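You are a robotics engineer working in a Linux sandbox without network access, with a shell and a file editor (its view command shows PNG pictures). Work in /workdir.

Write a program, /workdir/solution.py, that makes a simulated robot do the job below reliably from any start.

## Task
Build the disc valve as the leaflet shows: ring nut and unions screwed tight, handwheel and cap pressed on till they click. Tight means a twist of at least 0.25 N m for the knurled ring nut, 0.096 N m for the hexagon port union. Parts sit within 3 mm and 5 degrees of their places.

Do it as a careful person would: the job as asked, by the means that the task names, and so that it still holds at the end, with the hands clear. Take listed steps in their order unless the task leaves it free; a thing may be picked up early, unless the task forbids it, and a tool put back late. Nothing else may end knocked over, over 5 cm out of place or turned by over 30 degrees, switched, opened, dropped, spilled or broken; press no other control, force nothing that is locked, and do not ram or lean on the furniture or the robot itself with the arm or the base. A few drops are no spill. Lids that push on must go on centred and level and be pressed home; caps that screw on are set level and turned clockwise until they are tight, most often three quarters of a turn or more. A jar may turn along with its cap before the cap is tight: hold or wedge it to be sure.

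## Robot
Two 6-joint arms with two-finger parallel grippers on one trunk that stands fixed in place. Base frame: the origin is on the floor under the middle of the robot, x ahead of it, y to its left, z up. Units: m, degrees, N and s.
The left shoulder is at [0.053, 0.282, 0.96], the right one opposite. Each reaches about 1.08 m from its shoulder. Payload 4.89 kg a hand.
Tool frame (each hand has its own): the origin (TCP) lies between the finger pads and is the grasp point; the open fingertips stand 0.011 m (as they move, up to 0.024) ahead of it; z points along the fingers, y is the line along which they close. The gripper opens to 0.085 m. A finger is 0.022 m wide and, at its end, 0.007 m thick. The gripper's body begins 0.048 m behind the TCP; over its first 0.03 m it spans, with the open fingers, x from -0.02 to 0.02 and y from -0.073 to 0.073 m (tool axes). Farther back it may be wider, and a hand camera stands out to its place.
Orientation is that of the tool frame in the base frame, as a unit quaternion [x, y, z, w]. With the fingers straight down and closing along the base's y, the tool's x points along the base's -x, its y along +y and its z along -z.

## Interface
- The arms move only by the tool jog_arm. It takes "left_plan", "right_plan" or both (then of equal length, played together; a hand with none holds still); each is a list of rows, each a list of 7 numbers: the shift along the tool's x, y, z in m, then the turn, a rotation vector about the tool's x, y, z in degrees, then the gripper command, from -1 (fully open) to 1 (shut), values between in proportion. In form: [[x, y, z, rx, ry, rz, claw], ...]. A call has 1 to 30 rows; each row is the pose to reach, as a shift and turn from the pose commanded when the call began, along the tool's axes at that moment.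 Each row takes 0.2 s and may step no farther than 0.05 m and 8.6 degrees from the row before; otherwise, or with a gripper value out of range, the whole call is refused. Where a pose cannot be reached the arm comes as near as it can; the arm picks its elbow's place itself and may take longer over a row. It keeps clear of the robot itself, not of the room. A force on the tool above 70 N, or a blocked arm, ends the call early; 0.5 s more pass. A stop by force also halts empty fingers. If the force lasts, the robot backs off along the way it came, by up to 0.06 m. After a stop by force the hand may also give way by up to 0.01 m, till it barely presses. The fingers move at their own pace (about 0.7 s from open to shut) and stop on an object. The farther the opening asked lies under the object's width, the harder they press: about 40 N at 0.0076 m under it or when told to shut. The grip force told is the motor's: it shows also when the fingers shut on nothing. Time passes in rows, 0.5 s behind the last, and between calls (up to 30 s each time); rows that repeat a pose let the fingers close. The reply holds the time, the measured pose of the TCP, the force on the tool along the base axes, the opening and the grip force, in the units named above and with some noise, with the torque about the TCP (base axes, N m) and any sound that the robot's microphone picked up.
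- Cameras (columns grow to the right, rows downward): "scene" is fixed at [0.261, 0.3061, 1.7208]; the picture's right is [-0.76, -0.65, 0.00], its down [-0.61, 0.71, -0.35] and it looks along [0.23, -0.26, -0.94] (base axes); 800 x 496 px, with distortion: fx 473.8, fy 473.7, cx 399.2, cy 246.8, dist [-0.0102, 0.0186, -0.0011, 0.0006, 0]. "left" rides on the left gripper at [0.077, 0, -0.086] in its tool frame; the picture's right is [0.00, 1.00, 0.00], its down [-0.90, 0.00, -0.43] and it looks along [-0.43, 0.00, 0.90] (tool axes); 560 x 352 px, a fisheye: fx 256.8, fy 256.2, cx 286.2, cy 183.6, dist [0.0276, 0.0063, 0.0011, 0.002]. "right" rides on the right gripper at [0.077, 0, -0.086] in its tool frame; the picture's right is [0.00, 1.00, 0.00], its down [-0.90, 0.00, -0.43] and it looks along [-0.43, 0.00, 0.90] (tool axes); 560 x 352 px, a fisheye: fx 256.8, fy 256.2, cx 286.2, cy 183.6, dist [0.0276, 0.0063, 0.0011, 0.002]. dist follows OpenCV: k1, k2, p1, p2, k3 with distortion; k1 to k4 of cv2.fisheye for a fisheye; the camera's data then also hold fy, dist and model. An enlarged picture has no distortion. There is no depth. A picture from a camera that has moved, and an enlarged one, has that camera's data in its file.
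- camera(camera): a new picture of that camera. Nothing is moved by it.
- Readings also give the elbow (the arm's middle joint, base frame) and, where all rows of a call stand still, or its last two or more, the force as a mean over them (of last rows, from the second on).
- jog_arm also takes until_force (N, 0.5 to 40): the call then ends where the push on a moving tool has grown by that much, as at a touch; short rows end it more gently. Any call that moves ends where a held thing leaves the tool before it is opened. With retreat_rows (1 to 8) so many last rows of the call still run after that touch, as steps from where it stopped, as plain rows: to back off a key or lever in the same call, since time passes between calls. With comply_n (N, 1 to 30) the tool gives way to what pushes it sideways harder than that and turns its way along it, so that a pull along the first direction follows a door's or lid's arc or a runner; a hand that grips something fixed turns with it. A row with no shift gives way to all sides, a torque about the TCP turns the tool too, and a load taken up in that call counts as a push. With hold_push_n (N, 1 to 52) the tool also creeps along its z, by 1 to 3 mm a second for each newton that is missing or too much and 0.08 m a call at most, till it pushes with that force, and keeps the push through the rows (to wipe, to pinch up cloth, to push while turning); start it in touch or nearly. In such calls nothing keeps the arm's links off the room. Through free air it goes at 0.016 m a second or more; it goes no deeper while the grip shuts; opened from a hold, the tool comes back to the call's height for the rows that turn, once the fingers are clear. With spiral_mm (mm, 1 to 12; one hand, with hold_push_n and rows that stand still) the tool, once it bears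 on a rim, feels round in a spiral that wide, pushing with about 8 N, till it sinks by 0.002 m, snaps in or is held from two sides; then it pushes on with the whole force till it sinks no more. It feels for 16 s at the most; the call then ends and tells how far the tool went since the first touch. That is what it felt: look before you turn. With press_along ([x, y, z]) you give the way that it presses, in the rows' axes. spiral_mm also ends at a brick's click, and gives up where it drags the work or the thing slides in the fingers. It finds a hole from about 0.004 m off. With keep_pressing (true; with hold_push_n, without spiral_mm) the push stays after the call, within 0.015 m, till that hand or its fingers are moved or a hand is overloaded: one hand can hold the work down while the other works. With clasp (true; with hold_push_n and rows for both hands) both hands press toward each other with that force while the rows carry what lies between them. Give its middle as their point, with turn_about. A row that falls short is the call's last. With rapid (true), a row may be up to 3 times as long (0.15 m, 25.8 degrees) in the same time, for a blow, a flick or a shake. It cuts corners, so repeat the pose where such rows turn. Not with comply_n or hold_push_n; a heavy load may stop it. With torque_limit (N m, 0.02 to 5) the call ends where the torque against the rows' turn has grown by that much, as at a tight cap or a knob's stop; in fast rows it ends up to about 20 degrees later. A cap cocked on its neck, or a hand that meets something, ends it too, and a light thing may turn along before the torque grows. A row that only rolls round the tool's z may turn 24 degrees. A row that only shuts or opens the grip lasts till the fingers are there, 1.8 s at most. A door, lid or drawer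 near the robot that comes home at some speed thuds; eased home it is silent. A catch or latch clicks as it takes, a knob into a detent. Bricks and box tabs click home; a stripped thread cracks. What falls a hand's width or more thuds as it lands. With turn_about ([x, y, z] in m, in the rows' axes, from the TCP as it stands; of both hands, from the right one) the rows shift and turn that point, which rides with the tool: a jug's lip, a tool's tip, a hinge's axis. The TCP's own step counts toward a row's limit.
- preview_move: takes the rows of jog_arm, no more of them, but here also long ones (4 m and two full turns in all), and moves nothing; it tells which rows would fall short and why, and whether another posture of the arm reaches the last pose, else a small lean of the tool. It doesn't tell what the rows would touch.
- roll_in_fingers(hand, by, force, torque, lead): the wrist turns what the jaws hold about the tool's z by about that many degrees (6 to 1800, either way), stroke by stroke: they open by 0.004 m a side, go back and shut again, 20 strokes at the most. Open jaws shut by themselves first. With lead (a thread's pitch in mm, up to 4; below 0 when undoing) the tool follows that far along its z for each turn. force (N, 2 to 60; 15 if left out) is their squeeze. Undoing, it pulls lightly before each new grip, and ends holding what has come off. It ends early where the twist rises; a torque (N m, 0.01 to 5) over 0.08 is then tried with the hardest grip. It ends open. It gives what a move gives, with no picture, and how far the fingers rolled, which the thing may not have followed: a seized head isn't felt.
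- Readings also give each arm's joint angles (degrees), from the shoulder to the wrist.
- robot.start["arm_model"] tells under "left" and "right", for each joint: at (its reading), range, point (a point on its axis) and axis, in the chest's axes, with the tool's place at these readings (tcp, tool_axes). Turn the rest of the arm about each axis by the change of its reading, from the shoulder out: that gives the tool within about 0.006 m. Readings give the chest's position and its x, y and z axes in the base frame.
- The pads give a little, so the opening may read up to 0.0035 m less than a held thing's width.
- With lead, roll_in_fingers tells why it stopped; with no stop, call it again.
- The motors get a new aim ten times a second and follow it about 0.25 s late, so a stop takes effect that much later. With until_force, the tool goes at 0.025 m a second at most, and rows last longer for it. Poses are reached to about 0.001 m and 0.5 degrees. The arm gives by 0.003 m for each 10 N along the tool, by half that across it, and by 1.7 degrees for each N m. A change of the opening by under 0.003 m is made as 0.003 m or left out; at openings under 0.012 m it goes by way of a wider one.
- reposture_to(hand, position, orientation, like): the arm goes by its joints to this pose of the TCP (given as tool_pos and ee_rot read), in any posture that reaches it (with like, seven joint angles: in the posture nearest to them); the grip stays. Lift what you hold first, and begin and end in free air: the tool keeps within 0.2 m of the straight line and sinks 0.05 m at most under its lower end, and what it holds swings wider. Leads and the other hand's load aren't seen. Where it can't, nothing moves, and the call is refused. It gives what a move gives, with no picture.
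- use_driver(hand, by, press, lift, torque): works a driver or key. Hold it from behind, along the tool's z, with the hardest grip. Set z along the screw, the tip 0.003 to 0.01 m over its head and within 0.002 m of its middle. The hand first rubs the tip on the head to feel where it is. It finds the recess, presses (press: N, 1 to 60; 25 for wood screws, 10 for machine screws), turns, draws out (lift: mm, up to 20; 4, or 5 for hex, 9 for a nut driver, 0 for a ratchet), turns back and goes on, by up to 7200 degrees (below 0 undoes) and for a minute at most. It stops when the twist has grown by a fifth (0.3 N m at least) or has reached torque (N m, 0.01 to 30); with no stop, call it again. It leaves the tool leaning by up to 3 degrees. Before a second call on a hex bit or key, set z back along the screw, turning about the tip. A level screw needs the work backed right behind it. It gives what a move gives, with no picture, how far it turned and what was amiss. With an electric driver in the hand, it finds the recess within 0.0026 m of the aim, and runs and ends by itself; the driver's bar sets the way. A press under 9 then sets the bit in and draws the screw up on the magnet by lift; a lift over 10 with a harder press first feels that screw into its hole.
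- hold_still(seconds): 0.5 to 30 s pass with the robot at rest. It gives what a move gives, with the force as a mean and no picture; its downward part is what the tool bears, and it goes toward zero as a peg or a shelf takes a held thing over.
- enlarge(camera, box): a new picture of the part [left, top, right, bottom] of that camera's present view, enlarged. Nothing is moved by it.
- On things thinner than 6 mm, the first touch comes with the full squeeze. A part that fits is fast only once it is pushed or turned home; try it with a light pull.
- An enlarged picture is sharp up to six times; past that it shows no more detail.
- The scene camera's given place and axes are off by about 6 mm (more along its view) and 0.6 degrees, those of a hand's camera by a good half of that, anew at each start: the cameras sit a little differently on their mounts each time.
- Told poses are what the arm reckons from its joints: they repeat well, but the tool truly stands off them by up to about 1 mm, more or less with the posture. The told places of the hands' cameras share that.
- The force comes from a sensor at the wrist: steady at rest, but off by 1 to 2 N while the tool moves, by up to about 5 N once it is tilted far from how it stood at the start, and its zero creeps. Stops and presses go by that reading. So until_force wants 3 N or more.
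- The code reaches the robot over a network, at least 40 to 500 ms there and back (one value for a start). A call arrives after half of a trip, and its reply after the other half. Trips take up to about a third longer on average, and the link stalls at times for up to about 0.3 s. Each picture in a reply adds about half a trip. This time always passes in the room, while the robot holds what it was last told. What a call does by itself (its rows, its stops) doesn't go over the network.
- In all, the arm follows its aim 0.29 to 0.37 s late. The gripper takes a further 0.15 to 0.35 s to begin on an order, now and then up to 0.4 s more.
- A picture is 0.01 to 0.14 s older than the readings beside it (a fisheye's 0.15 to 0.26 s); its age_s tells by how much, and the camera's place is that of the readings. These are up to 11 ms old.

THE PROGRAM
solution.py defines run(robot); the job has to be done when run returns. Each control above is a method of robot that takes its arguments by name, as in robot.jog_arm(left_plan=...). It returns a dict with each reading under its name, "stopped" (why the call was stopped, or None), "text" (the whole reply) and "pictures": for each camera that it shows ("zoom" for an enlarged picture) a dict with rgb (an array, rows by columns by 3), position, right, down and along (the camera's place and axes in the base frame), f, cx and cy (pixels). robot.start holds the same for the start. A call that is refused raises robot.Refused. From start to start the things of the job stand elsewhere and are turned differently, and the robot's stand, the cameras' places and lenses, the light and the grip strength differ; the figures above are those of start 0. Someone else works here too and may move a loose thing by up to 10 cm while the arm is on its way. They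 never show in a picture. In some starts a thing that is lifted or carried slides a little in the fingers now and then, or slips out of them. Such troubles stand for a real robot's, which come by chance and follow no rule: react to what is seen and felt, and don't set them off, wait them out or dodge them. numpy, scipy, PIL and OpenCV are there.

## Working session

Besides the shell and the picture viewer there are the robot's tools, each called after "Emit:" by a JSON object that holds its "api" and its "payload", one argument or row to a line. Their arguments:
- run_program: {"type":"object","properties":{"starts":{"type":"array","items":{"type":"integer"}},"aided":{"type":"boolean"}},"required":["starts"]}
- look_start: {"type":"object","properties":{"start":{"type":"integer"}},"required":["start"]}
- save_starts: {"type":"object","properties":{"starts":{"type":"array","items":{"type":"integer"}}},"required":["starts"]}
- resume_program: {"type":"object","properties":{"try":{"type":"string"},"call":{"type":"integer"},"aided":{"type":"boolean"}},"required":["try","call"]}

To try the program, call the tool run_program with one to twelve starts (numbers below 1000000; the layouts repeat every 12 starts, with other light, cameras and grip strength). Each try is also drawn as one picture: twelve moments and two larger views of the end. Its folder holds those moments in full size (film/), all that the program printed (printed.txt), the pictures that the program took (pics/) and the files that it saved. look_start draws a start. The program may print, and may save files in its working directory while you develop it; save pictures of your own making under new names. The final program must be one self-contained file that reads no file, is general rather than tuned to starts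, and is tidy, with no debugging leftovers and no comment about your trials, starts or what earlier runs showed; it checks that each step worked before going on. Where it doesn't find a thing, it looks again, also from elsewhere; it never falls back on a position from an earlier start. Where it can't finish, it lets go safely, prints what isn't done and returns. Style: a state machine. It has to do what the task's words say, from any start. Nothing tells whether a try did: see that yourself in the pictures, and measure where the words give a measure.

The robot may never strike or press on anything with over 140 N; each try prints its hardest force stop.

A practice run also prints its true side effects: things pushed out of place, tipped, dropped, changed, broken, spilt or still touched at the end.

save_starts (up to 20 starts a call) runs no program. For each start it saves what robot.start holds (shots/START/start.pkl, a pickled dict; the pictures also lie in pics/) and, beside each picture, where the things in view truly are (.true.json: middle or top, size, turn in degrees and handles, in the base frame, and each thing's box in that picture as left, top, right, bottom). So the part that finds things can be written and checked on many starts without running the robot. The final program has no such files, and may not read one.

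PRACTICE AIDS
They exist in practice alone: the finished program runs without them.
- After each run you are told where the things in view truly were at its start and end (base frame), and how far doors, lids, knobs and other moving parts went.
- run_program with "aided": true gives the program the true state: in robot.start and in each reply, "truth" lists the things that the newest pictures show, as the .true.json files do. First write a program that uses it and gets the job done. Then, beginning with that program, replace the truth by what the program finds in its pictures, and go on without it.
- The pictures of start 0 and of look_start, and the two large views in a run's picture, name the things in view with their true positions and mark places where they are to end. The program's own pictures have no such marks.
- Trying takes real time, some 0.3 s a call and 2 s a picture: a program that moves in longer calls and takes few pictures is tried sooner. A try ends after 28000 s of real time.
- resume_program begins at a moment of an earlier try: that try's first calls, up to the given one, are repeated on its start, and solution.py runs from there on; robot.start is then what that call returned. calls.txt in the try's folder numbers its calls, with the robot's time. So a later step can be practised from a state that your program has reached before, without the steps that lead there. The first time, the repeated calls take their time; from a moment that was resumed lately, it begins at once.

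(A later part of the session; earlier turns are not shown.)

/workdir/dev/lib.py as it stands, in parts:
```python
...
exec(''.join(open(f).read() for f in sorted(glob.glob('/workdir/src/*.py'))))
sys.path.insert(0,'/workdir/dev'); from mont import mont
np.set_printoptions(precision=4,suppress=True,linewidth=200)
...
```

```bash
cd /workdir; sed -i "s|^sys.path.insert(0,'/workdir/dev'); from mont import mont|sys.path.insert(0,'/workdir/dev')|" dev/lib.py; (dev/two.sh dev/a2.py > /tmp/a2.out 2>&1 &) ; cat src/a_base.py src/b_kin.py src/e_parts.py src/f_hand.py
```

```text
"""Builds the disc valve of the leaflet with one hand and its camera."""
import collections
import dataclasses
import functools
import itertools
import math
import re

import cv2
import numpy as np
from scipy import ndimage, optimize
from scipy.spatial.transform import Rotation

MM = 0.001
UP = np.array([0.0, 0.0, 1.0])


class Trouble(Exception):
    """A step did not go as planned; the state machine decides what follows."""


def require(condition, complaint):
    if not condition:
        raise Trouble(complaint)


# ---------------------------------------------------------------- geometry

def unit(v):
    v = np.asarray(v, float)
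    return v / np.maximum(np.linalg.norm(v, axis=-1, keepdims=True), 1e-12)


def norm(v):
    return float(np.linalg.norm(v))


def angle(a, b):
    """Degrees between two directions."""
    return math.degrees(math.acos(np.clip(unit(a) @ unit(b), -1, 1)))


def heading(v):
    return math.degrees(math.atan2(v[1], v[0]))


def level(degrees):
    """The horizontal unit vector with this heading."""
    return np.array([math.cos(math.radians(degrees)), math.sin(math.radians(degrees)), 0.0])


def wrap(degrees, period=360.0):
    return (degrees + period / 2) % period - period / 2


def turn(axis, degrees):
    return Rotation.from_rotvec(unit(axis) * degrees, degrees=True).as_matrix()


def turn_onto(a, b):
    """The shortest rotation that takes direction a to direction b."""
    axis = np.cross(a, b)
    if norm(axis) < 1e-9:
        axis = np.cross(a, [1.0, 0.3, 0.1])
    return turn(axis, angle(a, b))


def tool_axes(yaw, lean=0.0):
    """Fingers down and camera facing the heading yaw; a positive lean raises the fingers that way."""
    return turn(UP, yaw) @ turn([0, 1, 0], -lean) @ np.diag([-1.0, 1.0, -1.0])


class Pose:
    """A rigid frame: axes R (columns) and origin p."""

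    def __init__(self, R=None, p=None):
        self.R = np.eye(3) if R is None else np.array(R, float)
        self.p = np.zeros(3) if p is None else np.array(p, float)

    def __matmul__(self, other):
        if isinstance(other, Pose):
            return Pose(self.R @ other.R, self.R @ other.p + self.p)
        return np.asarray(other, float) @ self.R.T + self.p

    @property
    def inv(self):
        return Pose(self.R.T, -self.R.T @ self.p)

    @property
    def z(self):
        return self.R[:, 2]

    def shifted(self, by):
        return Pose(self.R, self.p + by)

    def at_height(self, z):
        return Pose(self.R, [*self.p[:2], z])

    def turned(self, R, about):
        return Pose(R @ self.R, about + R @ (self.p - about))

    def nudged(self, step):
        """Shifted by step[:3] and turned about its origin by the rotation vector step[3:] (radians)."""
        return Pose(Rotation.from_rotvec(step[3:]).as_matrix() @ self.R, self.p + step[:3])

    def gap(self, other):
        """Distance and angle (degrees) to another pose."""
        return norm(other.p - self.p), math.degrees(Rotation.from_matrix(self.R.T @ other.R).magnitude())

    def line_to(self, other, step, step_degrees, laps=0):
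        """Poses on the straight way to another pose, that one included, with extra laps about z."""
        local = self.R.T @ other.R
        swing = turn_onto(UP, local[:, 2])
        roll = heading((swing.T @ local)[:, 0]) + 360 * laps
        swing = Rotation.from_matrix(swing).as_rotvec(degrees=True)
        count = max(1, math.ceil(norm(other.p - self.p) / step),
                    math.ceil(math.hypot(norm(swing), roll) / step_degrees))
        shares = np.arange(1, count + 1) / count
        turns = (Rotation.from_rotvec(np.outer(shares, swing), degrees=True)
                 * Rotation.from_rotvec(np.outer(shares, UP * roll), degrees=True)).as_matrix()
        return [Pose(self.R @ R, self.p + s * (other.p - self.p)) for s, R in zip(shares, turns)]


# ---------------------------------------------------------------- the robot's shape

def signed_angle(a, b, axis):
    """Degrees from a to b about the axis; a and b are square to it."""
    return np.degrees(np.arctan2(np.sum(np.cross(a, b) * axis, -1), np.sum(a * b, -1)))


class Linkage:
    """Closed-form inverse kinematics of one arm, in the posture that it has at the start."""

    UPPER_ARM = 8  # so many of the link spheres make up the upper arm

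    def __init__(self, start, side):
        model = start["arm_model"][side]
        used = [k for k, axis in enumerate(model["axis"]) if norm(axis) > 0.5]
        chest = Pose(np.array(start["chest axes"]).T, start["chest position"])
        self.used = used
        self.home = np.array(model["at"])[used]
        self.limits = np.array(model["range"])[used]
        self.axes = unit(np.array(model["axis"])[used] @ chest.R.T)
        self.points = chest @ np.array(model["point"])[used]
        tool = chest @ Pose(np.array(model["tool_axes"]).T, model["tcp"])
        a, p = self.axes, self.points
        wrist = p[5] + a[5] * ((p[4] - p[5]) @ a[5])
        self.tool_length = (tool.p - wrist) @ tool.z
        self.roll_sign = np.sign(a[5] @ tool.z)
        self.roll_home = signed_angle(a[4], tool.R[:, 0], a[5])
        self.wrist_link = (wrist - p[4]) @ a[4]
        self.wrist_sign = np.sign(a[4] @ np.cross(a[1], tool.z))
        self.bend_home = signed_angle(a[1], tool.z, a[4])
        self.offsets = (p[[1, 2, 4]] - p[0]) @ a[1]
        flat = lambda v: v - a[1] * (v @ a[1])
        self.upper, self.fore = flat(p[2] - p[1]), flat(p[3] - p[2])

    def solve(self, poses):
        """Joint angles, margin to the limits (degrees; below 0: out of reach) and link spheres."""
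        a, base = self.axes, self.points[0]
        tcp, R = np.array([q.p for q in poses]), np.array([q.R for q in poses])
        z = R[:, :, 2]
        wrist = tcp - self.tool_length * z
        radial = np.hypot(*(wrist - base)[:, :2].T)
        bearing = (np.arctan2(*(wrist - base)[:, 1::-1].T)
                   - np.arcsin(np.clip(self.offsets[2] / radial, -1, 1)))
        ahead = np.stack([np.cos(bearing), np.sin(bearing), 0 * bearing], 1)
        side = np.cross(UP, ahead)
        fifth = self.wrist_sign * unit(np.cross(side, z))
        knuckle = wrist - self.wrist_link * fifth
        x, height = np.sum((knuckle - base) * ahead, 1), (knuckle - base)[:, 2]
        span, l1, l2 = np.hypot(x, height), norm(self.upper), norm(self.fore)
        spread = np.arccos(np.clip((span ** 2 + l1 ** 2 - l2 ** 2) / (2 * span * l1), -1, 1))
        fold = np.arccos(np.clip((span ** 2 - l1 ** 2 - l2 ** 2) / (2 * l1 * l2), -1, 1))
        pitch = np.arctan2(x, height) - spread
        along = lambda t: np.sin(t)[:, None] * ahead + np.cos(t)[:, None] * UP
        upper, fore = l1 * along(pitch), l2 * along(pitch + fold)
        flip = np.sign(a[3] @ a[1])
        change = np.stack([
            signed_angle(a[1], side, a[0]),
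            signed_angle(UP, upper, side) - signed_angle(UP, self.upper, a[1]),
            np.degrees(fold) - signed_angle(self.upper, self.fore, a[1]),
            flip * (signed_angle(fore, fifth, side) - signed_angle(self.fore, a[4], a[1])),
            signed_angle(side, z, fifth) - self.bend_home,
            signed_angle(fifth, R[:, :, 0], self.roll_sign * z) - self.roll_home], 1)
        middle = self.limits.mean(1)
        joints = middle + wrap(self.home + change - middle)
        margin = np.minimum(joints - self.limits[:, 0], self.limits[:, 1] - joints).min(1)
        straight = np.degrees(np.arcsin(np.clip(np.linalg.norm(np.cross(side, z), axis=1), 0, 1)))
        margin = np.minimum.reduce([margin, straight - 12, np.degrees(fold) - 15,
                                    500 * (radial - abs(self.offsets[2]) - 0.05)])
        shoulder = base + self.offsets[0] * side
        elbow = base + self.offsets[1] * side + upper
        outward = -np.sign(self.offsets[2]) * side
        links = [(shoulder, shoulder + upper, 0.062, self.UPPER_ARM), (shoulder + upper, elbow, 0.068, 3),
                 (elbow, elbow + fore, 0.048, 10), (elbow + fore + 0.02 * outward, knuckle, 0.05, 4),
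                 (knuckle - 0.02 * np.sign(self.wrist_link) * fifth, wrist, 0.05, 4),
                 (wrist - 0.02 * z, wrist + 0.07 * z, 0.046, 4)]
        centres = np.stack([p + s * (q - p) for p, q, _, n in links for s in np.linspace(0, 1, n)], 1)
        radii = np.concatenate([[r] * n for _, _, r, n in links])
        return joints, margin, centres, radii



# ---------------------------------------------------------------- the kit

@dataclasses.dataclass(frozen=True, eq=False)
class Kind:
    """A sort of thing on the bench. Lengths are in mm.

    tint tells from a pixel's lightness, warmth and greenness, each compared with the black kit
    boards, whether it may belong to such a thing. sure is the least score that counts as seen.
    """

    name: str
    shape: object
    tint: object = None
    sure: float = 0.4
    lying: float = 90.0  # the tilt at which it lies on its side
    steady: float = 24.0  # the tilt from which it safely drops onto its foot
    hold: tuple = ()  # its width where the fingers take it from above, and their tips' height on it
    bands: tuple = ()  # (width, from height, to height) where it can be pinched from the side
    entry: float = 0.0  # its foot's height above the bench where it meets the valve,
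    let_go: float = 0.0  # where the fingers have to leave it,
    home: float = 0.0  # and where it belongs
    pitch: float = 0.0  # of its thread
    wrench: tuple = ()  # like hold, for the last twist
    twist: float = 0.0  # the torque (N m) that it gets then
    press: tuple = ()  # the opening of the fingers that push it home, and their force in N


def white(light, warm, green):
    return (light > 0.5) & (abs(green) < 0.08)


def nickel(light, warm, green):
    return (abs(green) < 0.09) & ((light > 0.65) | (light + 3 * warm > 0.15))


LEAFLET = Kind("leaflet", Leaflet(), sure=0.33)
BODY = Kind("valve body", Body())
CASE = Kind("gauge case", Case(), sure=0.45)
LARGE_BOARD = Kind("large board", Slab(200, 138, 16, holes=((68, 38.3, 5.5),), rings=(
    (-68, 38.3, 20.5), (0, 38.3, 23), (68, 38.3, 20.5), (-66, -34.7, 29.6), (3, -34.7, 15.5), (69, -34.7, 24.5))))
SMALL_BOARD = Kind("small board", Slab(164, 60, 16, holes=((-56, 0, 7), (0, 0, 7), (56, 0, 10.5)),
                                       rings=((-56, 0, 12.5), (0, 0, 12.5), (56, 0, 14.5))))
RING_GAUGE = Kind("ring gauge", Turned([(10, 0), (24, 0), (24, 21), (23, 22), (10.6, 22), (10, 21.4)]), white)
PLUG_GAUGE = Kind("plug gauge", Turned([(0, 0), (10, 0), (10, 23), (8.5, 24), (8.5, 70), (10, 70), (10, 79),
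                                        (9, 80), (0, 80)]), sure=0.33)
SEAT = Kind("seat", Turned([(6, 0), (17, 0), (18, 1), (18, 9), (17, 10), (6, 10), (5.2, 9.2), (5.2, 0.8)]),
            white, hold=(36, 4.5), bands=((36, 1, 9),), entry=38, let_go=34.3, home=16, press=(0, 8))
SPINDLE = Kind("spindle", Turned([(0, 0), (4, 0), (5, 1), (5, 8), (17.4, 8), (18, 8.6), (18, 11.4), (17.4, 12),
                                  (6, 12), (6, 53.1), (5.1, 54), (4.5, 54), (4.5, 65), (3.5, 66), (0, 66)]),
               lambda light, warm, green: (light > 0.12) & (abs(green) < 0.08), sure=0.38, lying=106,
               steady=-1, hold=(12, 40), bands=((12, 34, 50),), entry=38, let_go=18, home=18, press=(0, 8))
BEARING = Kind("bearing", Turned([(7.2, 0), (12.6, 0), (13, 0.4), (13, 1.6), (12.6, 2), (8.5, 2), (8.5, 13.2),
                                  (7.7, 14), (6.7, 14), (6.2, 13.5), (6.2, 1)]),
               lambda light, warm, green: (warm > 0.12) & (abs(green) < 0.12), sure=0.35, lying=112,
               hold=(17, 4), bands=((17, 6, 13), (26, 0.4, 1.6)), entry=84, let_go=35, home=30)
BONNET = Kind("bonnet", Turned([(9.7, 0), (17, 0), (18, 1), (18, 5), (20.1, 5), (20.5, 5.4), (20.5, 8.6),
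                                (20.1, 9), (12, 9), (12, 28.2), (11.2, 29), (6.75, 29), (6.25, 28.5), (6.25, 13),
                                (8.7, 13), (8.7, 1)]),
              lambda light, warm, green: (green > 0.07) & (warm > 0.05), lying=114,
              hold=(24, 12), bands=((24, 19, 28), (41, 5.4, 8.6)), entry=84, let_go=33, home=33, press=(15, 10))
NUT = Kind("ring nut", Turned([(23.9, 0), (26.15, 0), (26.8, 0.8), (26.8, 13.4), (26.15, 14.2), (14.15, 14.2),
                               (13.35, 13.4), (13.35, 10), (23.1, 10), (23.1, 0.8)], smooth=(2, 3)),
           nickel, hold=(53.6, 3), bands=((53.6, 1, 13),), entry=84, let_go=37.5, home=33,
           pitch=1.5, wrench=(53.6, 3), twist=0.37)
UNION = Kind("port union", Union(), nickel, sure=0.22, steady=0, hold=(12.6, 19), bands=((19.6, 7.7, 16.3),),
             entry=24, let_go=22.4, home=17, pitch=1.337, wrench=(17, 10), twist=0.16)
HANDWHEEL = Kind("handwheel", Handwheel(), lambda light, warm, green: green < -0.17,
                 hold=(42.5, 6), bands=((43, 1, 18),), entry=84, let_go=73.2, home=72, press=(8, 33))
CAP = Kind("cap", Turned([(0, 0), (9.2, 0), (10, 0.8), (10, 5.8), (12, 5.8), (12, 13.9), (11, 15.1), (0, 15.1)]),
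           white, hold=(24, 7), bands=((24, 6, 14),), entry=91, let_go=87.5, home=86.5, press=(6, 17))

WALL = Slab(4000, 100, 3000)
BOARDS = (LARGE_BOARD, SMALL_BOARD)
SUPPORTS = (BODY, CASE, *BOARDS)
FIXTURES = (LEAFLET, *SUPPORTS)
SMALL_THINGS = (HANDWHEEL, BONNET, RING_GAUGE, NUT, SEAT, SPINDLE, BEARING, PLUG_GAUGE, CAP, UNION, UNION)
STEPS = ((SEAT, 0), (SPINDLE, 0), (BEARING, 0), (BONNET, 0), (NUT, 0),
         (UNION, -Body.PORT), (UNION, Body.PORT), (HANDWHEEL, 0), (CAP, 0))


# ---------------------------------------------------------------- one arm with its gripper and camera

def camera_of(picture):
    axes = np.stack([picture["right"], picture["down"], picture["along"]], 1)
    return Pose(Rotation.from_matrix(axes).as_matrix(), picture["position"])


class Hand:
    """Turns poses into rows for one arm, and keeps its latest readings."""

    WIDEST = 0.085

    def __init__(self, robot, side):
        self.robot, self.side = robot, side
        self.linkage = Linkage(robot.start, side)
        self.clicks = self.knocks = 0
        self.note(robot.start)
        self.lens = robot.start["pictures"][side]
        self.told_mount = self.mount = self.pose.inv @ camera_of(self.lens)
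        self.claw = -1.0
        self.idle_force, self.idle_torque = self.force, self.torque
        self.load = self.held = None  # the shape in the fingers, and its pose in the tool frame

    def note(self, reply):
        side = self.side
        self.pose = Pose(Rotation.from_quat(reply[side + "_ee_rot"]).as_matrix(), reply[side + "_tool_pos"])
        self.opening = reply[side + "_opening"]
        self.force = np.array(reply.get(side + "_mean force", reply[side + "_contact_force"]))
        self.torque = np.array(reply[side + "_wrist_torque"])
        self.stopped = reply.get("stopped")
        self.knocks += bool(re.search(r"passed its limit|blocked", self.stopped or ""))
        self.clicks += bool(re.search(r"heard:.*(snap|click)", reply.get("text", "")))

    @property
    def yaw(self):
        return heading(self.pose.R[:, 1]) - 90

    def play(self, poses, **options):
        """Runs through the poses, a row each; tells whether the arm got to the end unstopped."""
        base = self.pose
        for first in range(0, len(poses), 30):
            steps = [base.inv @ pose for pose in poses[first:first + 30]]
            rows = [[*step.p.tolist(), *Rotation.from_matrix(step.R).as_rotvec(degrees=True).tolist(), self.claw]
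                    for step in steps]
            self.note(self.robot.jog_arm(**{self.side + "_plan": rows}, **options))
            base = base @ steps[-1]
            distance, degrees = base.gap(self.pose)
            if self.stopped or distance > 20 * MM or degrees > 10:
                return False
        return "hold_push_n" in options or (distance < 5 * MM and degrees < 3)

    def way_to(self, goal, step, start=None):
        """Poses straight to the goal, rolling the way that keeps the wrist within its range."""
        start = start or self.pose
        for laps in (0, 1, -1):
            poses = start.line_to(goal, step, 8.0, laps)
            if np.abs(np.diff(self.linkage.solve([start] + poses)[0], axis=0)).max() < 45:
                return poses
        return None

    def glide(self, goal, step=0.02, rest=0, **options):
        poses = self.way_to(goal, step)
        return poses is not None and self.play(poses + [goal] * rest, **options)

    def rise(self, by):
        """Goes straight up; where the hand has pressed, that takes more than one try."""
        goal = self.pose.shifted(by * UP)
        return any(self.glide(goal, 10 * MM) for _ in range(3))

    def feel_towards(self, goal, force):
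        """Creeps to the goal; tells whether it touched something on the way."""
        return not self.glide(goal, 3 * MM, until_force=force)

    def rolls(self, degrees, step):
        """Poses that roll the tool clockwise about its own axis."""
        count = max(1, math.ceil(abs(degrees) / step))
        return [self.pose @ Pose(turn(UP, degrees * (k + 1) / count)) for k in range(count)]

    def grip(self, opening):
        claw = float(np.clip(1 - 2 * opening / self.WIDEST, -1, 1))
        if abs(claw - self.claw) > 1e-3:
            self.claw = claw
            self.play([self.pose])

    def let_go(self, opening):
        self.grip(opening)
        self.load = self.held = None

    def carrying(self, goal, R):
        """The tool pose, turned as little from R as may be, that has the load's axis and middle at the goal's."""
        R = turn_onto(R @ self.held.z, goal.z) @ R
        return Pose(R, goal @ self.load.middle - R @ (self.held @ self.load.middle))

    def bear_down(self, force, **options):
        """Pushes down with this force, yielding to what pushes the fingers aside; tells whether it bears."""
        for share in (0.5, 1, 1):
            aside = 0.15 * MM * (self.force - self.idle_force) * [1, 1, 0] * (share > 0.5)
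            self.play([self.pose.shifted(aside)] * 7, hold_push_n=share * force,
                      press_along=(-self.pose.R[2]).tolist(), **options)
        return (self.force - self.idle_force)[2] > 0.6 * force

    def rest(self):
        self.note(self.robot.hold_still(seconds=0.5))

    def tare(self, count=1):
        """Notes what the wrist's sensor reads in free air, as the mean of so many readings."""
        readings = []
        for _ in range(count):
            self.rest()
            readings.append((self.force, self.torque))
        self.idle_force, self.idle_torque = np.mean(readings, axis=0)

    @property
    def twist(self):
        """The clockwise torque that the upright hand exerts."""
        return (self.torque - self.idle_torque)[2]

    def twist_to(self, torque, **options):
        """Turns clockwise in small steps until three readings show that torque; tells whether they about do."""
        twists = [0.0] * 3
        while len(twists) < 30 and sorted(twists)[-3] < torque:
            step = 5.5 * torque if twists[-1] < torque else 0.2
            require(self.play(self.rolls(step, step) * 4, **options), "the hand was stopped in turning")
            twists.append(self.twist)
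        return sorted(twists)[-3] > 0.87 * torque

    def snap(self, point, radius):
        """An enlarged picture of the ball round the point."""
        frame, camera = np.array(self.lens["rgb"].shape[1::-1]), self.pose @ self.mount
        half = self.lens["f"] * math.atan(radius / norm(point - camera.p))
        half = int(np.clip(half, frame[0] / 14, frame[1] / 2))
        middle = np.clip(np.round(to_pixels(self.lens, camera.inv @ point)), half, frame - half).astype(int)
        box = [*(middle - half).tolist(), *(middle + half).tolist()]
        picture = self.robot.enlarge(camera=self.side, box=box)["pictures"]["zoom"]
        self.pose = Pose(camera_of(picture).R @ self.told_mount.R.T, self.pose.p)
        return picture

    def blockers(self):
        load = [(self.load, self.pose @ self.held)] if self.load else []
        return [(gripper(self.opening), self.pose), *load]

    def view(self, point, radius):
        picture = self.snap(point, radius)
        return View(picture["rgb"], picture["f"], (picture["cx"], picture["cy"]), self.pose @ self.mount,
                    self.blockers())

    def map_view(self, point, reach, pixel_size):
        """A view straight down on the square round the point; a fine one is made of four pictures."""
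        if 2 * reach / pixel_size < 600:
            pictures = [self.snap(point, reach)]
        else:
            pictures = [self.snap(point + 0.62 * reach * level(self.yaw + 45 + 90 * k), 0.53 * reach)
                        for k in range(4)]
        view = overhead(pictures, self.pose @ self.mount, point, reach, pixel_size)
        view.blockers = self.blockers()
        return view

    def viewpoint(self, point, yaw, lean, distance):
        """The tool pose that has the point in the middle of the picture."""
        camera = Pose(tool_axes(yaw, lean)) @ self.mount
        return Pose(tool_axes(yaw, lean), point - distance * camera.z - camera.p)

    def lookout(self, point, yaw, aside=0.0):
        """The tool pose from which the camera overlooks the bench round the point."""
        eye = point + 0.54 * UP + 0.03 * level(yaw) + aside * level(yaw + 90)
        return Pose(tool_axes(yaw, -10), eye - tool_axes(yaw, -10) @ self.mount.p)

    def yaw_for_wrist(self, point, degrees):
        """The yaw at which the upright tool has its wrist that far clockwise of the middle of its range."""
        yaws = np.arange(0, 360, 2.0)
        wrist = self.linkage.solve([Pose(tool_axes(yaw), point) for yaw in yaws])[0][:, 5]
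        return yaws[np.abs(self.linkage.roll_sign * (wrist - self.linkage.limits[5].mean()) - degrees).argmin()]

    def parked(self, swing):
        """The tool pose with the arm drawn straight back from how it began, and swung outwards by so many degrees."""
        base = self.linkage.points[0]
        yaw = heading(self.linkage.axes[1]) - 90 + np.sign(base[1]) * swing
        return Pose(tool_axes(yaw), base + 0.27 * level(yaw) + self.linkage.offsets[2] * level(yaw + 90) + 0.23 * UP)
```

```bash
cd /workdir; cat src/i_job.py
```

```text
# ---------------------------------------------------------------- the job

class Job:
    """The state machine. A state does one thing, checks that it worked, and returns the next state."""

    MOST_VISITS = 16  # to one state within one step of the leaflet

    def __init__(self, robot):
        self.robot = robot
        self.hands = [Hand(robot, "left"), Hand(robot, "right")]
        self.hand = self.helper = self.bench = self.planner = None
        self.calibrated = False
        self.todo = list(STEPS)
        self.visits = collections.Counter()
        self.searches = 0  # surveys since the part was last seen
        self.part = self.grasp = None
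        self.rest = None  # where the held part is set down
        self.chances = 0  # how often it is still offered to the valve before that
        self.secured = False  # whether it has been felt to be tight or pressed home
        self.way_back = None  # of the other hand, while that is at the valve

    def run(self, state):
        while state:
            self.visits[state.__name__] += 1
            if self.visits[state.__name__] > self.MOST_VISITS or sum(hand.knocks for hand in self.hands) > 2:
                state = self.give_up
            try:
                state = state()
            except (Trouble, self.robot.Refused) as trouble:
                print(f"{state.__name__}: {trouble}")
                state = self.recover if state != self.give_up else None

    # ------------------------------------------------------------ helpers

    @property
    def kind(self):
        return self.todo[0][0]

    def site(self, height=0.0):
        """The point on the axis of the part's place, so many mm above the bench."""
        return self.bench.body.pose @ [self.todo[0][1], 0, height * MM]

    @property
    def height(self):
        """How high (mm) the foot of the part on the valve was last seen."""
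        return self.part.pose.p[2] / MM

    def across_body(self):
        """The yaw nearest the present one at which the camera has the body side on."""
        return self.hand.yaw + wrap(heading(self.bench.body.pose.R[:, 1]) - self.hand.yaw, 180)

    def holds(self):
        return self.hand.load and abs(self.hand.opening - self.grasp.width + 1.5 * MM) < 4 * MM

    def go(self, goal):
        require(way := self.planner.route(goal), "there is no free way for the hand")
        arrived = self.hand.play(way)
        self.planner.caution += 15 * MM * (not arrived and not self.hand.stopped)
        require(self.holds() or not self.hand.load, f"the {self.kind.name} has left the fingers")
        require(arrived, "the hand was stopped on its way")

    def look_at_body(self):
        """Measures the body's pose anew; tells whether it was about where expected."""
        bench, hand = self.bench, self.hand
        if bench.follow_body(hand.view(bench.body.pose @ (24 * MM * UP), 0.076)):
            return True
        centre = bench.body.pose.p
        bench.take_stock([hand.map_view(centre, 0.19, 0.7 * MM)], centre, 0.13, [BODY])
        require(bench.body.pose, "the valve body is not where it was")
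        return False

    def look_in_hand(self):
        """Measures how the part sits in the fingers, where it may have slid."""
        hand, shape = self.hand, self.kind.shape
        middle = hand.held @ shape.middle
        view = hand.view(hand.pose @ middle, shape.size + 12 * MM)
        view.camera, view.blockers = hand.mount, [(gripper(hand.opening + 1 * MM), Pose())]
        slack = [1.5, 0.3, 1, 0.5, 2, 5]
        spun = [hand.held @ Pose(turn(UP, spin)) for spin in np.arange(0, shape.period or 1, 15)]
        held, score = best_fit(shape, spun, [view], FINE, slack)
        if score < self.kind.sure + 0.2 or held.gap(hand.held)[0] > 1 * MM:
            slid = [held.turned(turn([0, 1, 0], pitch), middle).shifted([x * MM, 0, z * MM])
                    for x, z, pitch in itertools.product((0, -4, 4), (0, 4, 9), (0, -12, 12))]
            fits = [refine(shape, guess, [view], [2.5] + FINE, [3, 0.3, 3, 0.5, 8, 8]) for guess in slid]
            held, score = max(fits + [(held, score)], key=lambda fit: fit[1] - 8 * norm(fit[0] @ shape.middle - middle))
        hand.held = held
        return score > self.kind.sure

    def look_at_part(self, low, high):
        """Seeks the part on the valve, with its foot between these heights (mm)."""
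        shape = self.kind.shape
        view = self.hand.view(self.site((low + high) / 2) + shape.middle, shape.size + (8 + (high - low) / 2) * MM)
        return self.bench.follow_part(self.part, view, self.todo[0][1], np.arange(low, high + 1, 2))

    def plan_help(self, tools):
        """The first of the tool poses that lets the other hand get to the body, and that hand's way there."""
        self.helper.grip(0)
        for tool in tools[:6]:
            swept = [tool.shifted(24 * MM * UP)] + [tool @ Pose(turn(UP, degrees)) for degrees in (0, 20, 40)]
            if way := Planner(self.helper, self.bench, self.hand, swept).steadying():
                return tool, way
        return tools[0], None

    def withdraw_helper(self):
        """Takes the other hand back along the way that it came."""
        if self.way_back:
            helper, way = self.helper, self.way_back
            helper.rise(8 * MM)
            nearest = int(np.argmin([pose.gap(helper.pose)[0] for pose in way[:-1]]))
            require(helper.glide(way[nearest]) and helper.play(way[nearest:]), "the other hand cannot get back")
            self.way_back = None

    # ------------------------------------------------------------ states

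    def find_body(self):
        """Looks down towards each blue patch of the scene, then from other places, until the body shows.

        The room is not known yet, so the hands stay between where they began and the robot.
        """
        between = np.mean([self.robot.start[hand.side + "_tool_pos"] for hand in self.hands], axis=0)
        ground = between * [0.85, 0.85, 1] - 0.3 * UP
        for hand in self.hands:
            require(hand.glide(hand.pose.at_height(max(hand.pose.p[2], ground[2] + 0.4))), "a hand cannot rise")
        scene = self.robot.camera(camera="scene")["pictures"]["scene"]
        spots = blue_spots(overhead([scene], camera_of(scene), ground, 0.45, 3 * MM), ground[2] + 24 * MM)
        for spot in spots + [ground + [0, y, 0] for y in (0, -0.2, 0.2)]:
            spot = np.array([*spot[:2], ground[2]])
            hand, helper = sorted(self.hands, key=lambda hand: norm(spot - hand.linkage.points[0]))
            yaw = heading(spot - hand.linkage.points[0]) + 40 * (self.visits["find_body"] - 1)
            tool = hand.lookout(np.clip(spot, ground - 0.07, ground + 0.07), yaw)
            if hand.linkage.solve([tool])[1][0] < 4:
                continue
            require(helper.glide(helper.parked(0), 35 * MM) and hand.glide(tool, 35 * MM, 2),
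                    "a hand was stopped on its way")
            view = hand.map_view(spot, 0.4, 1.5 * MM)
            body, score = seek_body(view, ground[2])
            if score > BODY.sure + 0.05:
                self.hand, self.helper, self.bench = hand, helper, Bench(body)
                self.bench.take_stock([view], body.p, 0.36, FIXTURES)
                return self.make_room
        raise Trouble("the valve body is not in sight")

    def make_room(self):
        """Swings the other arm aside, as far as the wall allows."""
        hand, helper, bench = self.hand, self.helper, self.bench
        planner = Planner(helper, bench, hand, [hand.pose])
        goals = [helper.parked(swing) for swing in (35, 25, 15) if bench.walls]
        ways = (planner.route(goal) for goal in goals if planner.is_free([goal], bench.solids(), 20 * MM))
        if way := next(filter(None, ways), None):
            require(helper.play(way), "the other hand was stopped on its way")
        self.planner = Planner(hand, bench, helper, [helper.pose])
        return self.calibrate

    def calibrate(self):
        """Finds how the camera sits on the hand, from views of the body from several sides."""
        hand, bench, sightings = self.hand, self.bench, []
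        body, yaw = bench.body, hand.yaw + wrap(self.across_body() - hand.yaw, 90)
        for change, lean in ((0, 0), (0, 22), (0, -25), (105, 0), (-105, 0)):
            self.go(self.planner.viewpoint(body.middle, lean, 0.205, yaw + change, body))
            view = hand.view(body.middle, 0.085)
            guesses = [body.pose] + [body.pose.shifted(7 * MM * level(60 * k)) for k in range(6)]
            pose, score = best_fit(body.shape, guesses, [view], [4, 3, 2] + FINE, [20, 20, 20, 3, 3, 3])
            require(score > BODY.sure, "the valve body is not where it was")
            sightings.append((hand.pose, view.camera.inv @ pose))
        marks = np.array([[-60, 0, 24], [60, 0, 24], [0, 25, 24], [0, -25, 24]]) * MM
        mount, pose, error = solve_mount(hand.told_mount, sightings, marks)
        require(error < 0.4, "the views of the valve body disagree")
        hand.mount, bench.top, self.calibrated = mount, pose.p[2], True
        body.pose = Pose(turn(UP, heading(pose.R[:, 0])), pose.p)
        return self.survey

    def survey(self):
        """Maps the bench from two lookouts; while that finds nothing, from ever other ones."""
        bench, hand, searches = self.bench, self.hand, self.searches
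        self.searches += 1
        centre = np.array([*np.mean(bench.footholds, axis=0), bench.top])
        centre += 0.12 * (searches > 1) * level(137 * searches)
        yaw = heading(centre - hand.linkage.points[0]) - 45 + 50 * searches
        views = []
        for change, aside in ((0, -0.08), (90, 0.08)):
            self.go(self.planner.lookout(centre, yaw + change, aside))
            views.append(hand.map_view(centre, 0.32, 0.65 * MM))
        if searches % 3 == 2:
            bench.decoys.clear()
        bench.align(views[0], [BODY])
        bench.take_stock(views[:1], centre, 0.32, SUPPORTS)
        bench.align(views[1], SUPPORTS)
        bench.take_stock(views, centre, 0.32, FIXTURES)
        bench.take_stock(views, centre, 0.32, SMALL_THINGS, [kind for kind, _ in self.todo],
                         SUPPORTS if searches else BOARDS)
        return self.choose

    def choose(self):
        """Decides what the present step needs next."""
        bench = self.bench
        if not self.todo:
            return self.finish
        if not bench.body.pose:
            return self.survey
        if self.hand.load:
            return self.place if self.chances else self.set_down
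        if self.part in bench.fitted:
            return self.check
        found = [thing for thing in bench.loose if thing.kind is self.kind and thing.pose]
        if found and self.part not in found:
            self.part = max(found, key=lambda thing: thing.score)
        return self.inspect if found else self.survey

    def inspect(self):
        """Measures the part from two sides and plans how to take it."""
        hand, part, views = self.hand, self.part, []
        for lean in (-22, 8):
            self.go(self.planner.viewpoint(part.middle, lean, 0.19, hand.yaw, part))
            views.append(hand.map_view(part.middle, 0.055, 0.22 * MM))
        pose, score = self.bench.close_fit(part, views, 25 * MM)
        if score < 0.39:
            self.bench.decoys.append((part.kind, part.pose))
            part.pose = None
            raise Trouble(f"the {part.kind.name} is not where it was")
        off_centre = norm(pose @ part.shape.middle - part.middle) > 15 * MM
        part.pose, self.searches = pose, 0
        if off_centre:
            return self.inspect
        if norm(pose.p - self.site(self.kind.home)) < 2 * MM and angle(pose.z, UP) < 4:
            self.bench.move(part, self.bench.fitted, self.bench.body.pose.inv @ pose)
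            return self.check
        self.bench.follow_neighbours(part, views)
        self.grasp, rest = self.planner.plan(part, self.site())
        self.rest, self.chances = (rest, 0) if rest else (pose, 3)
        return self.pick

    def pick(self):
        """Takes the part, after a last look that it has not been moved."""
        hand, part, grasp, others = self.hand, self.part, self.grasp, self.bench.solids(self.part)
        hand.grip(grasp.opening)
        self.go(grasp.hover)
        view = hand.view(part.middle, part.shape.size + 10 * MM)
        pose, score = refine(part.shape, part.pose, [view], FINE, [0.4, 0.4, 0.2, 0.3, 0.3, 1], others)
        shown = len(view.visible_edges(part.shape, part.pose, others)[0]) > 40
        if shown and (score < part.kind.sure or pose.gap(part.pose)[0] > 2 * MM):
            return self.inspect
        hand.feel_towards(grasp.tool, 6)
        require(hand.pose.gap(grasp.tool)[0] < 2 * MM, f"the fingers met something above the {part.kind.name}")
        hand.load, hand.held = part.shape, hand.pose.inv @ part.pose
        hand.grip(0)
        require(self.holds(), f"the fingers did not shut on the {part.kind.name}")
        self.bench.move(part)
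        return self.choose

    def set_down(self):
        """Leaves the held part where it can be taken in a better way."""
        hand, shape, planner = self.hand, self.kind.shape, self.planner
        tool = self.rest @ hand.held.inv
        self.go(tool.shifted(25 * MM * UP))
        if self.look_in_hand():
            corrected = hand.carrying(self.rest, tool.R)
            if planner.is_free([corrected], self.bench.solids(), -1 * MM):
                tool = corrected
        require(hand.glide(tool.shifted(12 * MM * UP), 5 * MM), "the hand was stopped on its way")
        hand.feel_towards(tool.shifted(-2 * MM * UP), 4)
        require(self.holds(), f"the {self.kind.name} has left the fingers")
        pose = hand.pose @ hand.held
        if angle(pose.z, UP) < 30:
            pose = Pose(turn_onto(pose.z, UP) @ pose.R, [*pose.p[:2], (pose @ shape.skin)[:, 2].min()])
        hand.let_go(self.grasp.width + 12 * MM)
        hand.rise(40 * MM)
        self.bench.move(self.part, self.bench.loose, pose)
        return self.inspect

    def place(self):
        """Lines the held part up over its place and lowers it there."""
        hand, kind, planner = self.hand, self.kind, self.planner
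        self.chances, hand.clicks = self.chances - 1, 0
        yaw, stroke = self.across_body(), 0
        if kind.pitch:
            yaw, stroke = planner.sweep(self.site(kind.home) + hand.held.p[2] * UP, self.grasp.width)
        fitting = lambda: planner.fitting(kind, self.site(), hand.held, self.grasp.width, yaw)
        for _ in range(4):
            require(tool := fitting(), f"the {kind.name} cannot be fitted as it is held")
            self.go(tool.shifted((kind.entry + 12) * MM * UP))
            if not self.look_in_hand():
                return self.choose
            if self.look_at_body() and fitting() and np.less(tool.gap(fitting()), (4 * MM, 4)).all():
                break
        else:
            raise Trouble(f"the {kind.name} does not stay lined up")
        tool = fitting()
        require(hand.glide(tool.shifted((kind.entry + 3) * MM * UP), 5 * MM, 1), "the hand was stopped on its way")
        beyond = 0 if kind in (SEAT, BEARING) else 2
        hand.feel_towards(tool.shifted((kind.let_go - beyond) * MM * UP), 9)
        require(self.holds(), f"the {kind.name} has left the fingers")
        if hand.pose.p[2] - tool.p[2] > (kind.let_go + 1.5) * MM:
            print(f"place: the {kind.name} does not go in")
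            hand.glide(tool.shifted((kind.entry + 12) * MM * UP), 8 * MM)
            return self.choose
        if kind.pitch:
            stroke -= abs(wrap(hand.yaw - yaw))
            hand.play([hand.pose.turned(turn(UP, -degrees), hand.pose @ hand.held.p)
                       for degrees in np.arange(8, stroke + 9, 8)[:-1]] or [hand.pose], hold_push_n=4, torque_limit=0.1)
        self.leave_on_valve(kind.home if kind in (SEAT, BEARING) else kind.let_go)
        hand.rise(12 * MM)
        return self.check

    def leave_on_valve(self, height):
        self.hand.let_go(self.grasp.width + (5.5 if self.kind is UNION else 9) * MM)
        self.bench.move(self.part, self.bench.fitted, Pose(None, [self.todo[0][1], 0, height * MM]))
        self.secured = False

    def check(self):
        """Looks how the part sits on the valve, and decides whether the step is done."""
        bench, kind = self.bench, self.kind
        yaw = self.across_body() + 180 * (self.visits["check"] > 3)
        self.go(self.planner.viewpoint(self.site(kind.home) + kind.shape.middle, 0, 0.18 + kind.shape.height / 2,
                                       yaw, bench.body, *bench.fitted))
        if not self.look_at_body():
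            return self.check
        if not (self.look_at_part(kind.home - 1, kind.home + 6) or self.look_at_part(kind.home + 7, kind.entry + 2)):
            bench.move(self.part, bench.loose, bench.body.pose @ self.part.pose)
            return self.inspect
        above = self.height - kind.home
        if kind.pitch:
            done, remedy = self.secured and above < 2, self.screw if above < 7 else None
        elif kind in (HANDWHEEL, CAP):
            done, remedy = self.secured and above < (3 if self.hand.clicks else 1.5), self.press
        else:
            done = above < (1.5 if kind.press else 2.5) and angle(self.part.pose.z, UP) < 4
            remedy = self.press if kind.press else None
        if done:
            self.todo.pop(0)
            self.visits.clear()
            self.part, self.planner.caution = None, 0.0
            return self.choose
        if remedy and (self.visits["check"] % 5 or above < 2):
            return remedy
        bench.move(self.part, bench.loose, bench.body.pose @ self.part.pose)
        return self.inspect

    def screw(self):
        """Runs the part down its thread, stroke by stroke, until it stalls on its seat."""
        hand, kind = self.hand, self.kind
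        width, tips = kind.hold[0] * MM, kind.hold[1] * MM + tip_reach(kind.hold[0] * MM)
        opening, idle_strokes = width + (5.5 if kind is UNION else 10) * MM, 0
        yaw, stroke = self.planner.sweep(self.site(kind.home) + tips * UP, opening)
        grasp = lambda: Pose(tool_axes(yaw), self.site(self.height) + tips * UP)
        hand.grip(opening)
        self.go(grasp().shifted(12 * MM * UP))
        while idle_strokes < 3:
            before = self.height
            require(hand.glide(grasp().shifted(8 * MM * UP), 5 * MM) and not hand.feel_towards(grasp(), 8),
                    f"the fingers met something above the {kind.name}")
            hand.grip(0)
            require(abs(hand.opening - width) < 4 * MM, f"the fingers did not shut on the {kind.name}")
            last = (before - kind.home) / kind.pitch * 360 < stroke + 120
            stalled = not hand.play(hand.rolls(stroke, 7 if last else 15), hold_push_n=4, torque_limit=0.09)
            hand.grip(opening)
            hand.rise(13 * MM)
            back = hand.rolls(20 - (yaw - hand.yaw + 20) % 360, 22)
            require(hand.play(back + back[-1:] * 2), "the hand was stopped in turning")
            if not (self.look_at_body() and self.look_at_part(before - 2, before)):
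                return self.check
            sank = before - self.height > 0.3 * kind.pitch * stroke / 360
            if self.height < kind.home + 1 and (stalled or not sank):
                return self.line_up
            idle_strokes += not sank
        return self.check

    def line_up(self):
        """Brings the fingers over the seated part's grip. For the nut, the other hand holds the body down."""
        hand, helper, kind, body = self.hand, self.helper, self.kind, self.bench.body.pose
        width, tips = (size * MM for size in kind.wrench)
        along = heading(body.R[:, 0])
        yaws = along + (heading(self.part.pose.R[:, 0]) + np.arange(0, 360, 60) if kind is UNION
                        else 15 + np.arange(0, 360, 30))
        hand.grip(width + (7 if kind is UNION else 10) * MM)
        tools = self.planner.uprights(self.site(self.height) + (tips + tip_reach(width)) * UP,
                                      sorted(yaws, key=lambda yaw: abs(wrap(yaw - 15 - along, 180))),
                                      hand.opening, self.part)
        tool, way = self.plan_help(tools) if kind is NUT else (tools[0], None)
        self.grasp = Grasp(tool, width, hand.opening, tool.shifted(24 * MM * UP))
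        self.go(self.grasp.hover)
        if way:
            self.way_back = way[::-1] + [helper.pose] * 3
            require(helper.play(way), "the other hand was stopped on its way")
            helper.tare()
            require(helper.feel_towards(way[-1].shifted(-12 * MM * UP), 4) and helper.bear_down(20, keep_pressing=True),
                    "the other hand does not bear on the valve body")
        return self.tighten

    def tighten(self):
        """Gives the seated part its full twist, measured at the wrist.

        Where the body is not held and may turn along, the hand pushes it onto the bench meanwhile.
        """
        hand, kind, grasp = self.hand, self.kind, self.grasp
        hand.tare(4)
        require(not hand.feel_towards(grasp.tool, 8), f"the fingers met something above the {kind.name}")
        hand.grip(0)
        require(abs(hand.opening - grasp.width) < 3 * MM, f"the fingers did not shut on the {kind.name}")
        push = {} if self.way_back else {"hold_push_n": 12 if kind is NUT else 9}
        self.secured = hand.twist_to(kind.twist, **push) and hand.pose.p[2] > grasp.tool.p[2] - 2.3 * MM
        hand.grip(grasp.opening)
        self.withdraw_helper()
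        hand.rise(20 * MM)
        return self.check

    def press(self):
        """Pushes the part home with the fingertips, harder at each try."""
        hand, (opening, force) = self.hand, self.kind.press
        hand.grip(opening * MM)
        top = self.site(self.height) + (self.kind.shape.height + tip_reach(hand.opening)) * UP
        tool = self.planner.uprights(top, self.across_body() + np.array([0, 180, 90, 270]), hand.opening,
                                     self.bench.body, *self.bench.fitted)[0]
        self.go(tool.shifted(8 * MM * UP))
        hand.tare()
        require(hand.feel_towards(tool.shifted(-4 * MM * UP), 4) and abs(hand.pose.p[2] - top[2]) < 3 * MM,
                f"the top of the {self.kind.name} was not felt")
        hand.bear_down(min(force * (0.8 + 0.2 * self.visits["press"]), 42))
        hand.rise(15 * MM)
        self.secured = hand.clicks > 0 or self.visits["press"] > 2
        return self.check

    def recover(self):
        """Gets the hands clear after trouble, and finds out what has become of the part."""
        hand, bench = self.hand, self.bench
        if not self.calibrated:
            return self.find_body
        hand.rest()
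        if hand.load and not self.holds():
            over_site = bench.body.pose and norm((hand.pose @ hand.held.p - self.site())[:2]) < 6 * MM
            if over_site:
                self.leave_on_valve(self.kind.let_go)
            else:
                hand.let_go(hand.opening + 6 * MM)
                bench.move(self.part, bench.loose)
        elif not hand.load and hand.claw == 1:
            hand.grip(hand.opening + 6 * MM)
        self.withdraw_helper()
        if hand.pose.p[2] < bench.top + 0.25:
            hand.rise(40 * MM)
        else:
            over_bench = [*np.mean(bench.footholds, axis=0), bench.top + 0.3]
            hand.glide(hand.pose.shifted(0.3 * (over_bench - hand.pose.p)))
        return self.survey

    def finish(self):
        self.hand.glide(self.hand.pose.at_height(self.bench.top + 0.25))
        print("The valve is built.")

    def give_up(self):
        """Lets go of the part on the bench, clears the hand and tells what is left to do."""
        print("Not done:", ", ".join(kind.name for kind, _ in self.todo))
        hand = self.hand
        self.withdraw_helper()
        if hand and hand.load:
            tool = self.rest @ hand.held.inv
            self.go(tool.shifted(25 * MM * UP))
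            hand.feel_towards(tool.shifted(-5 * MM * UP), 4)
        if hand:
            hand.let_go(hand.opening + 8 * MM)
            hand.glide(hand.pose.at_height(max(hand.pose.p[2], self.bench.top + 0.25)))


def run(robot):
    job = Job(robot)
    job.run(job.find_body)
```

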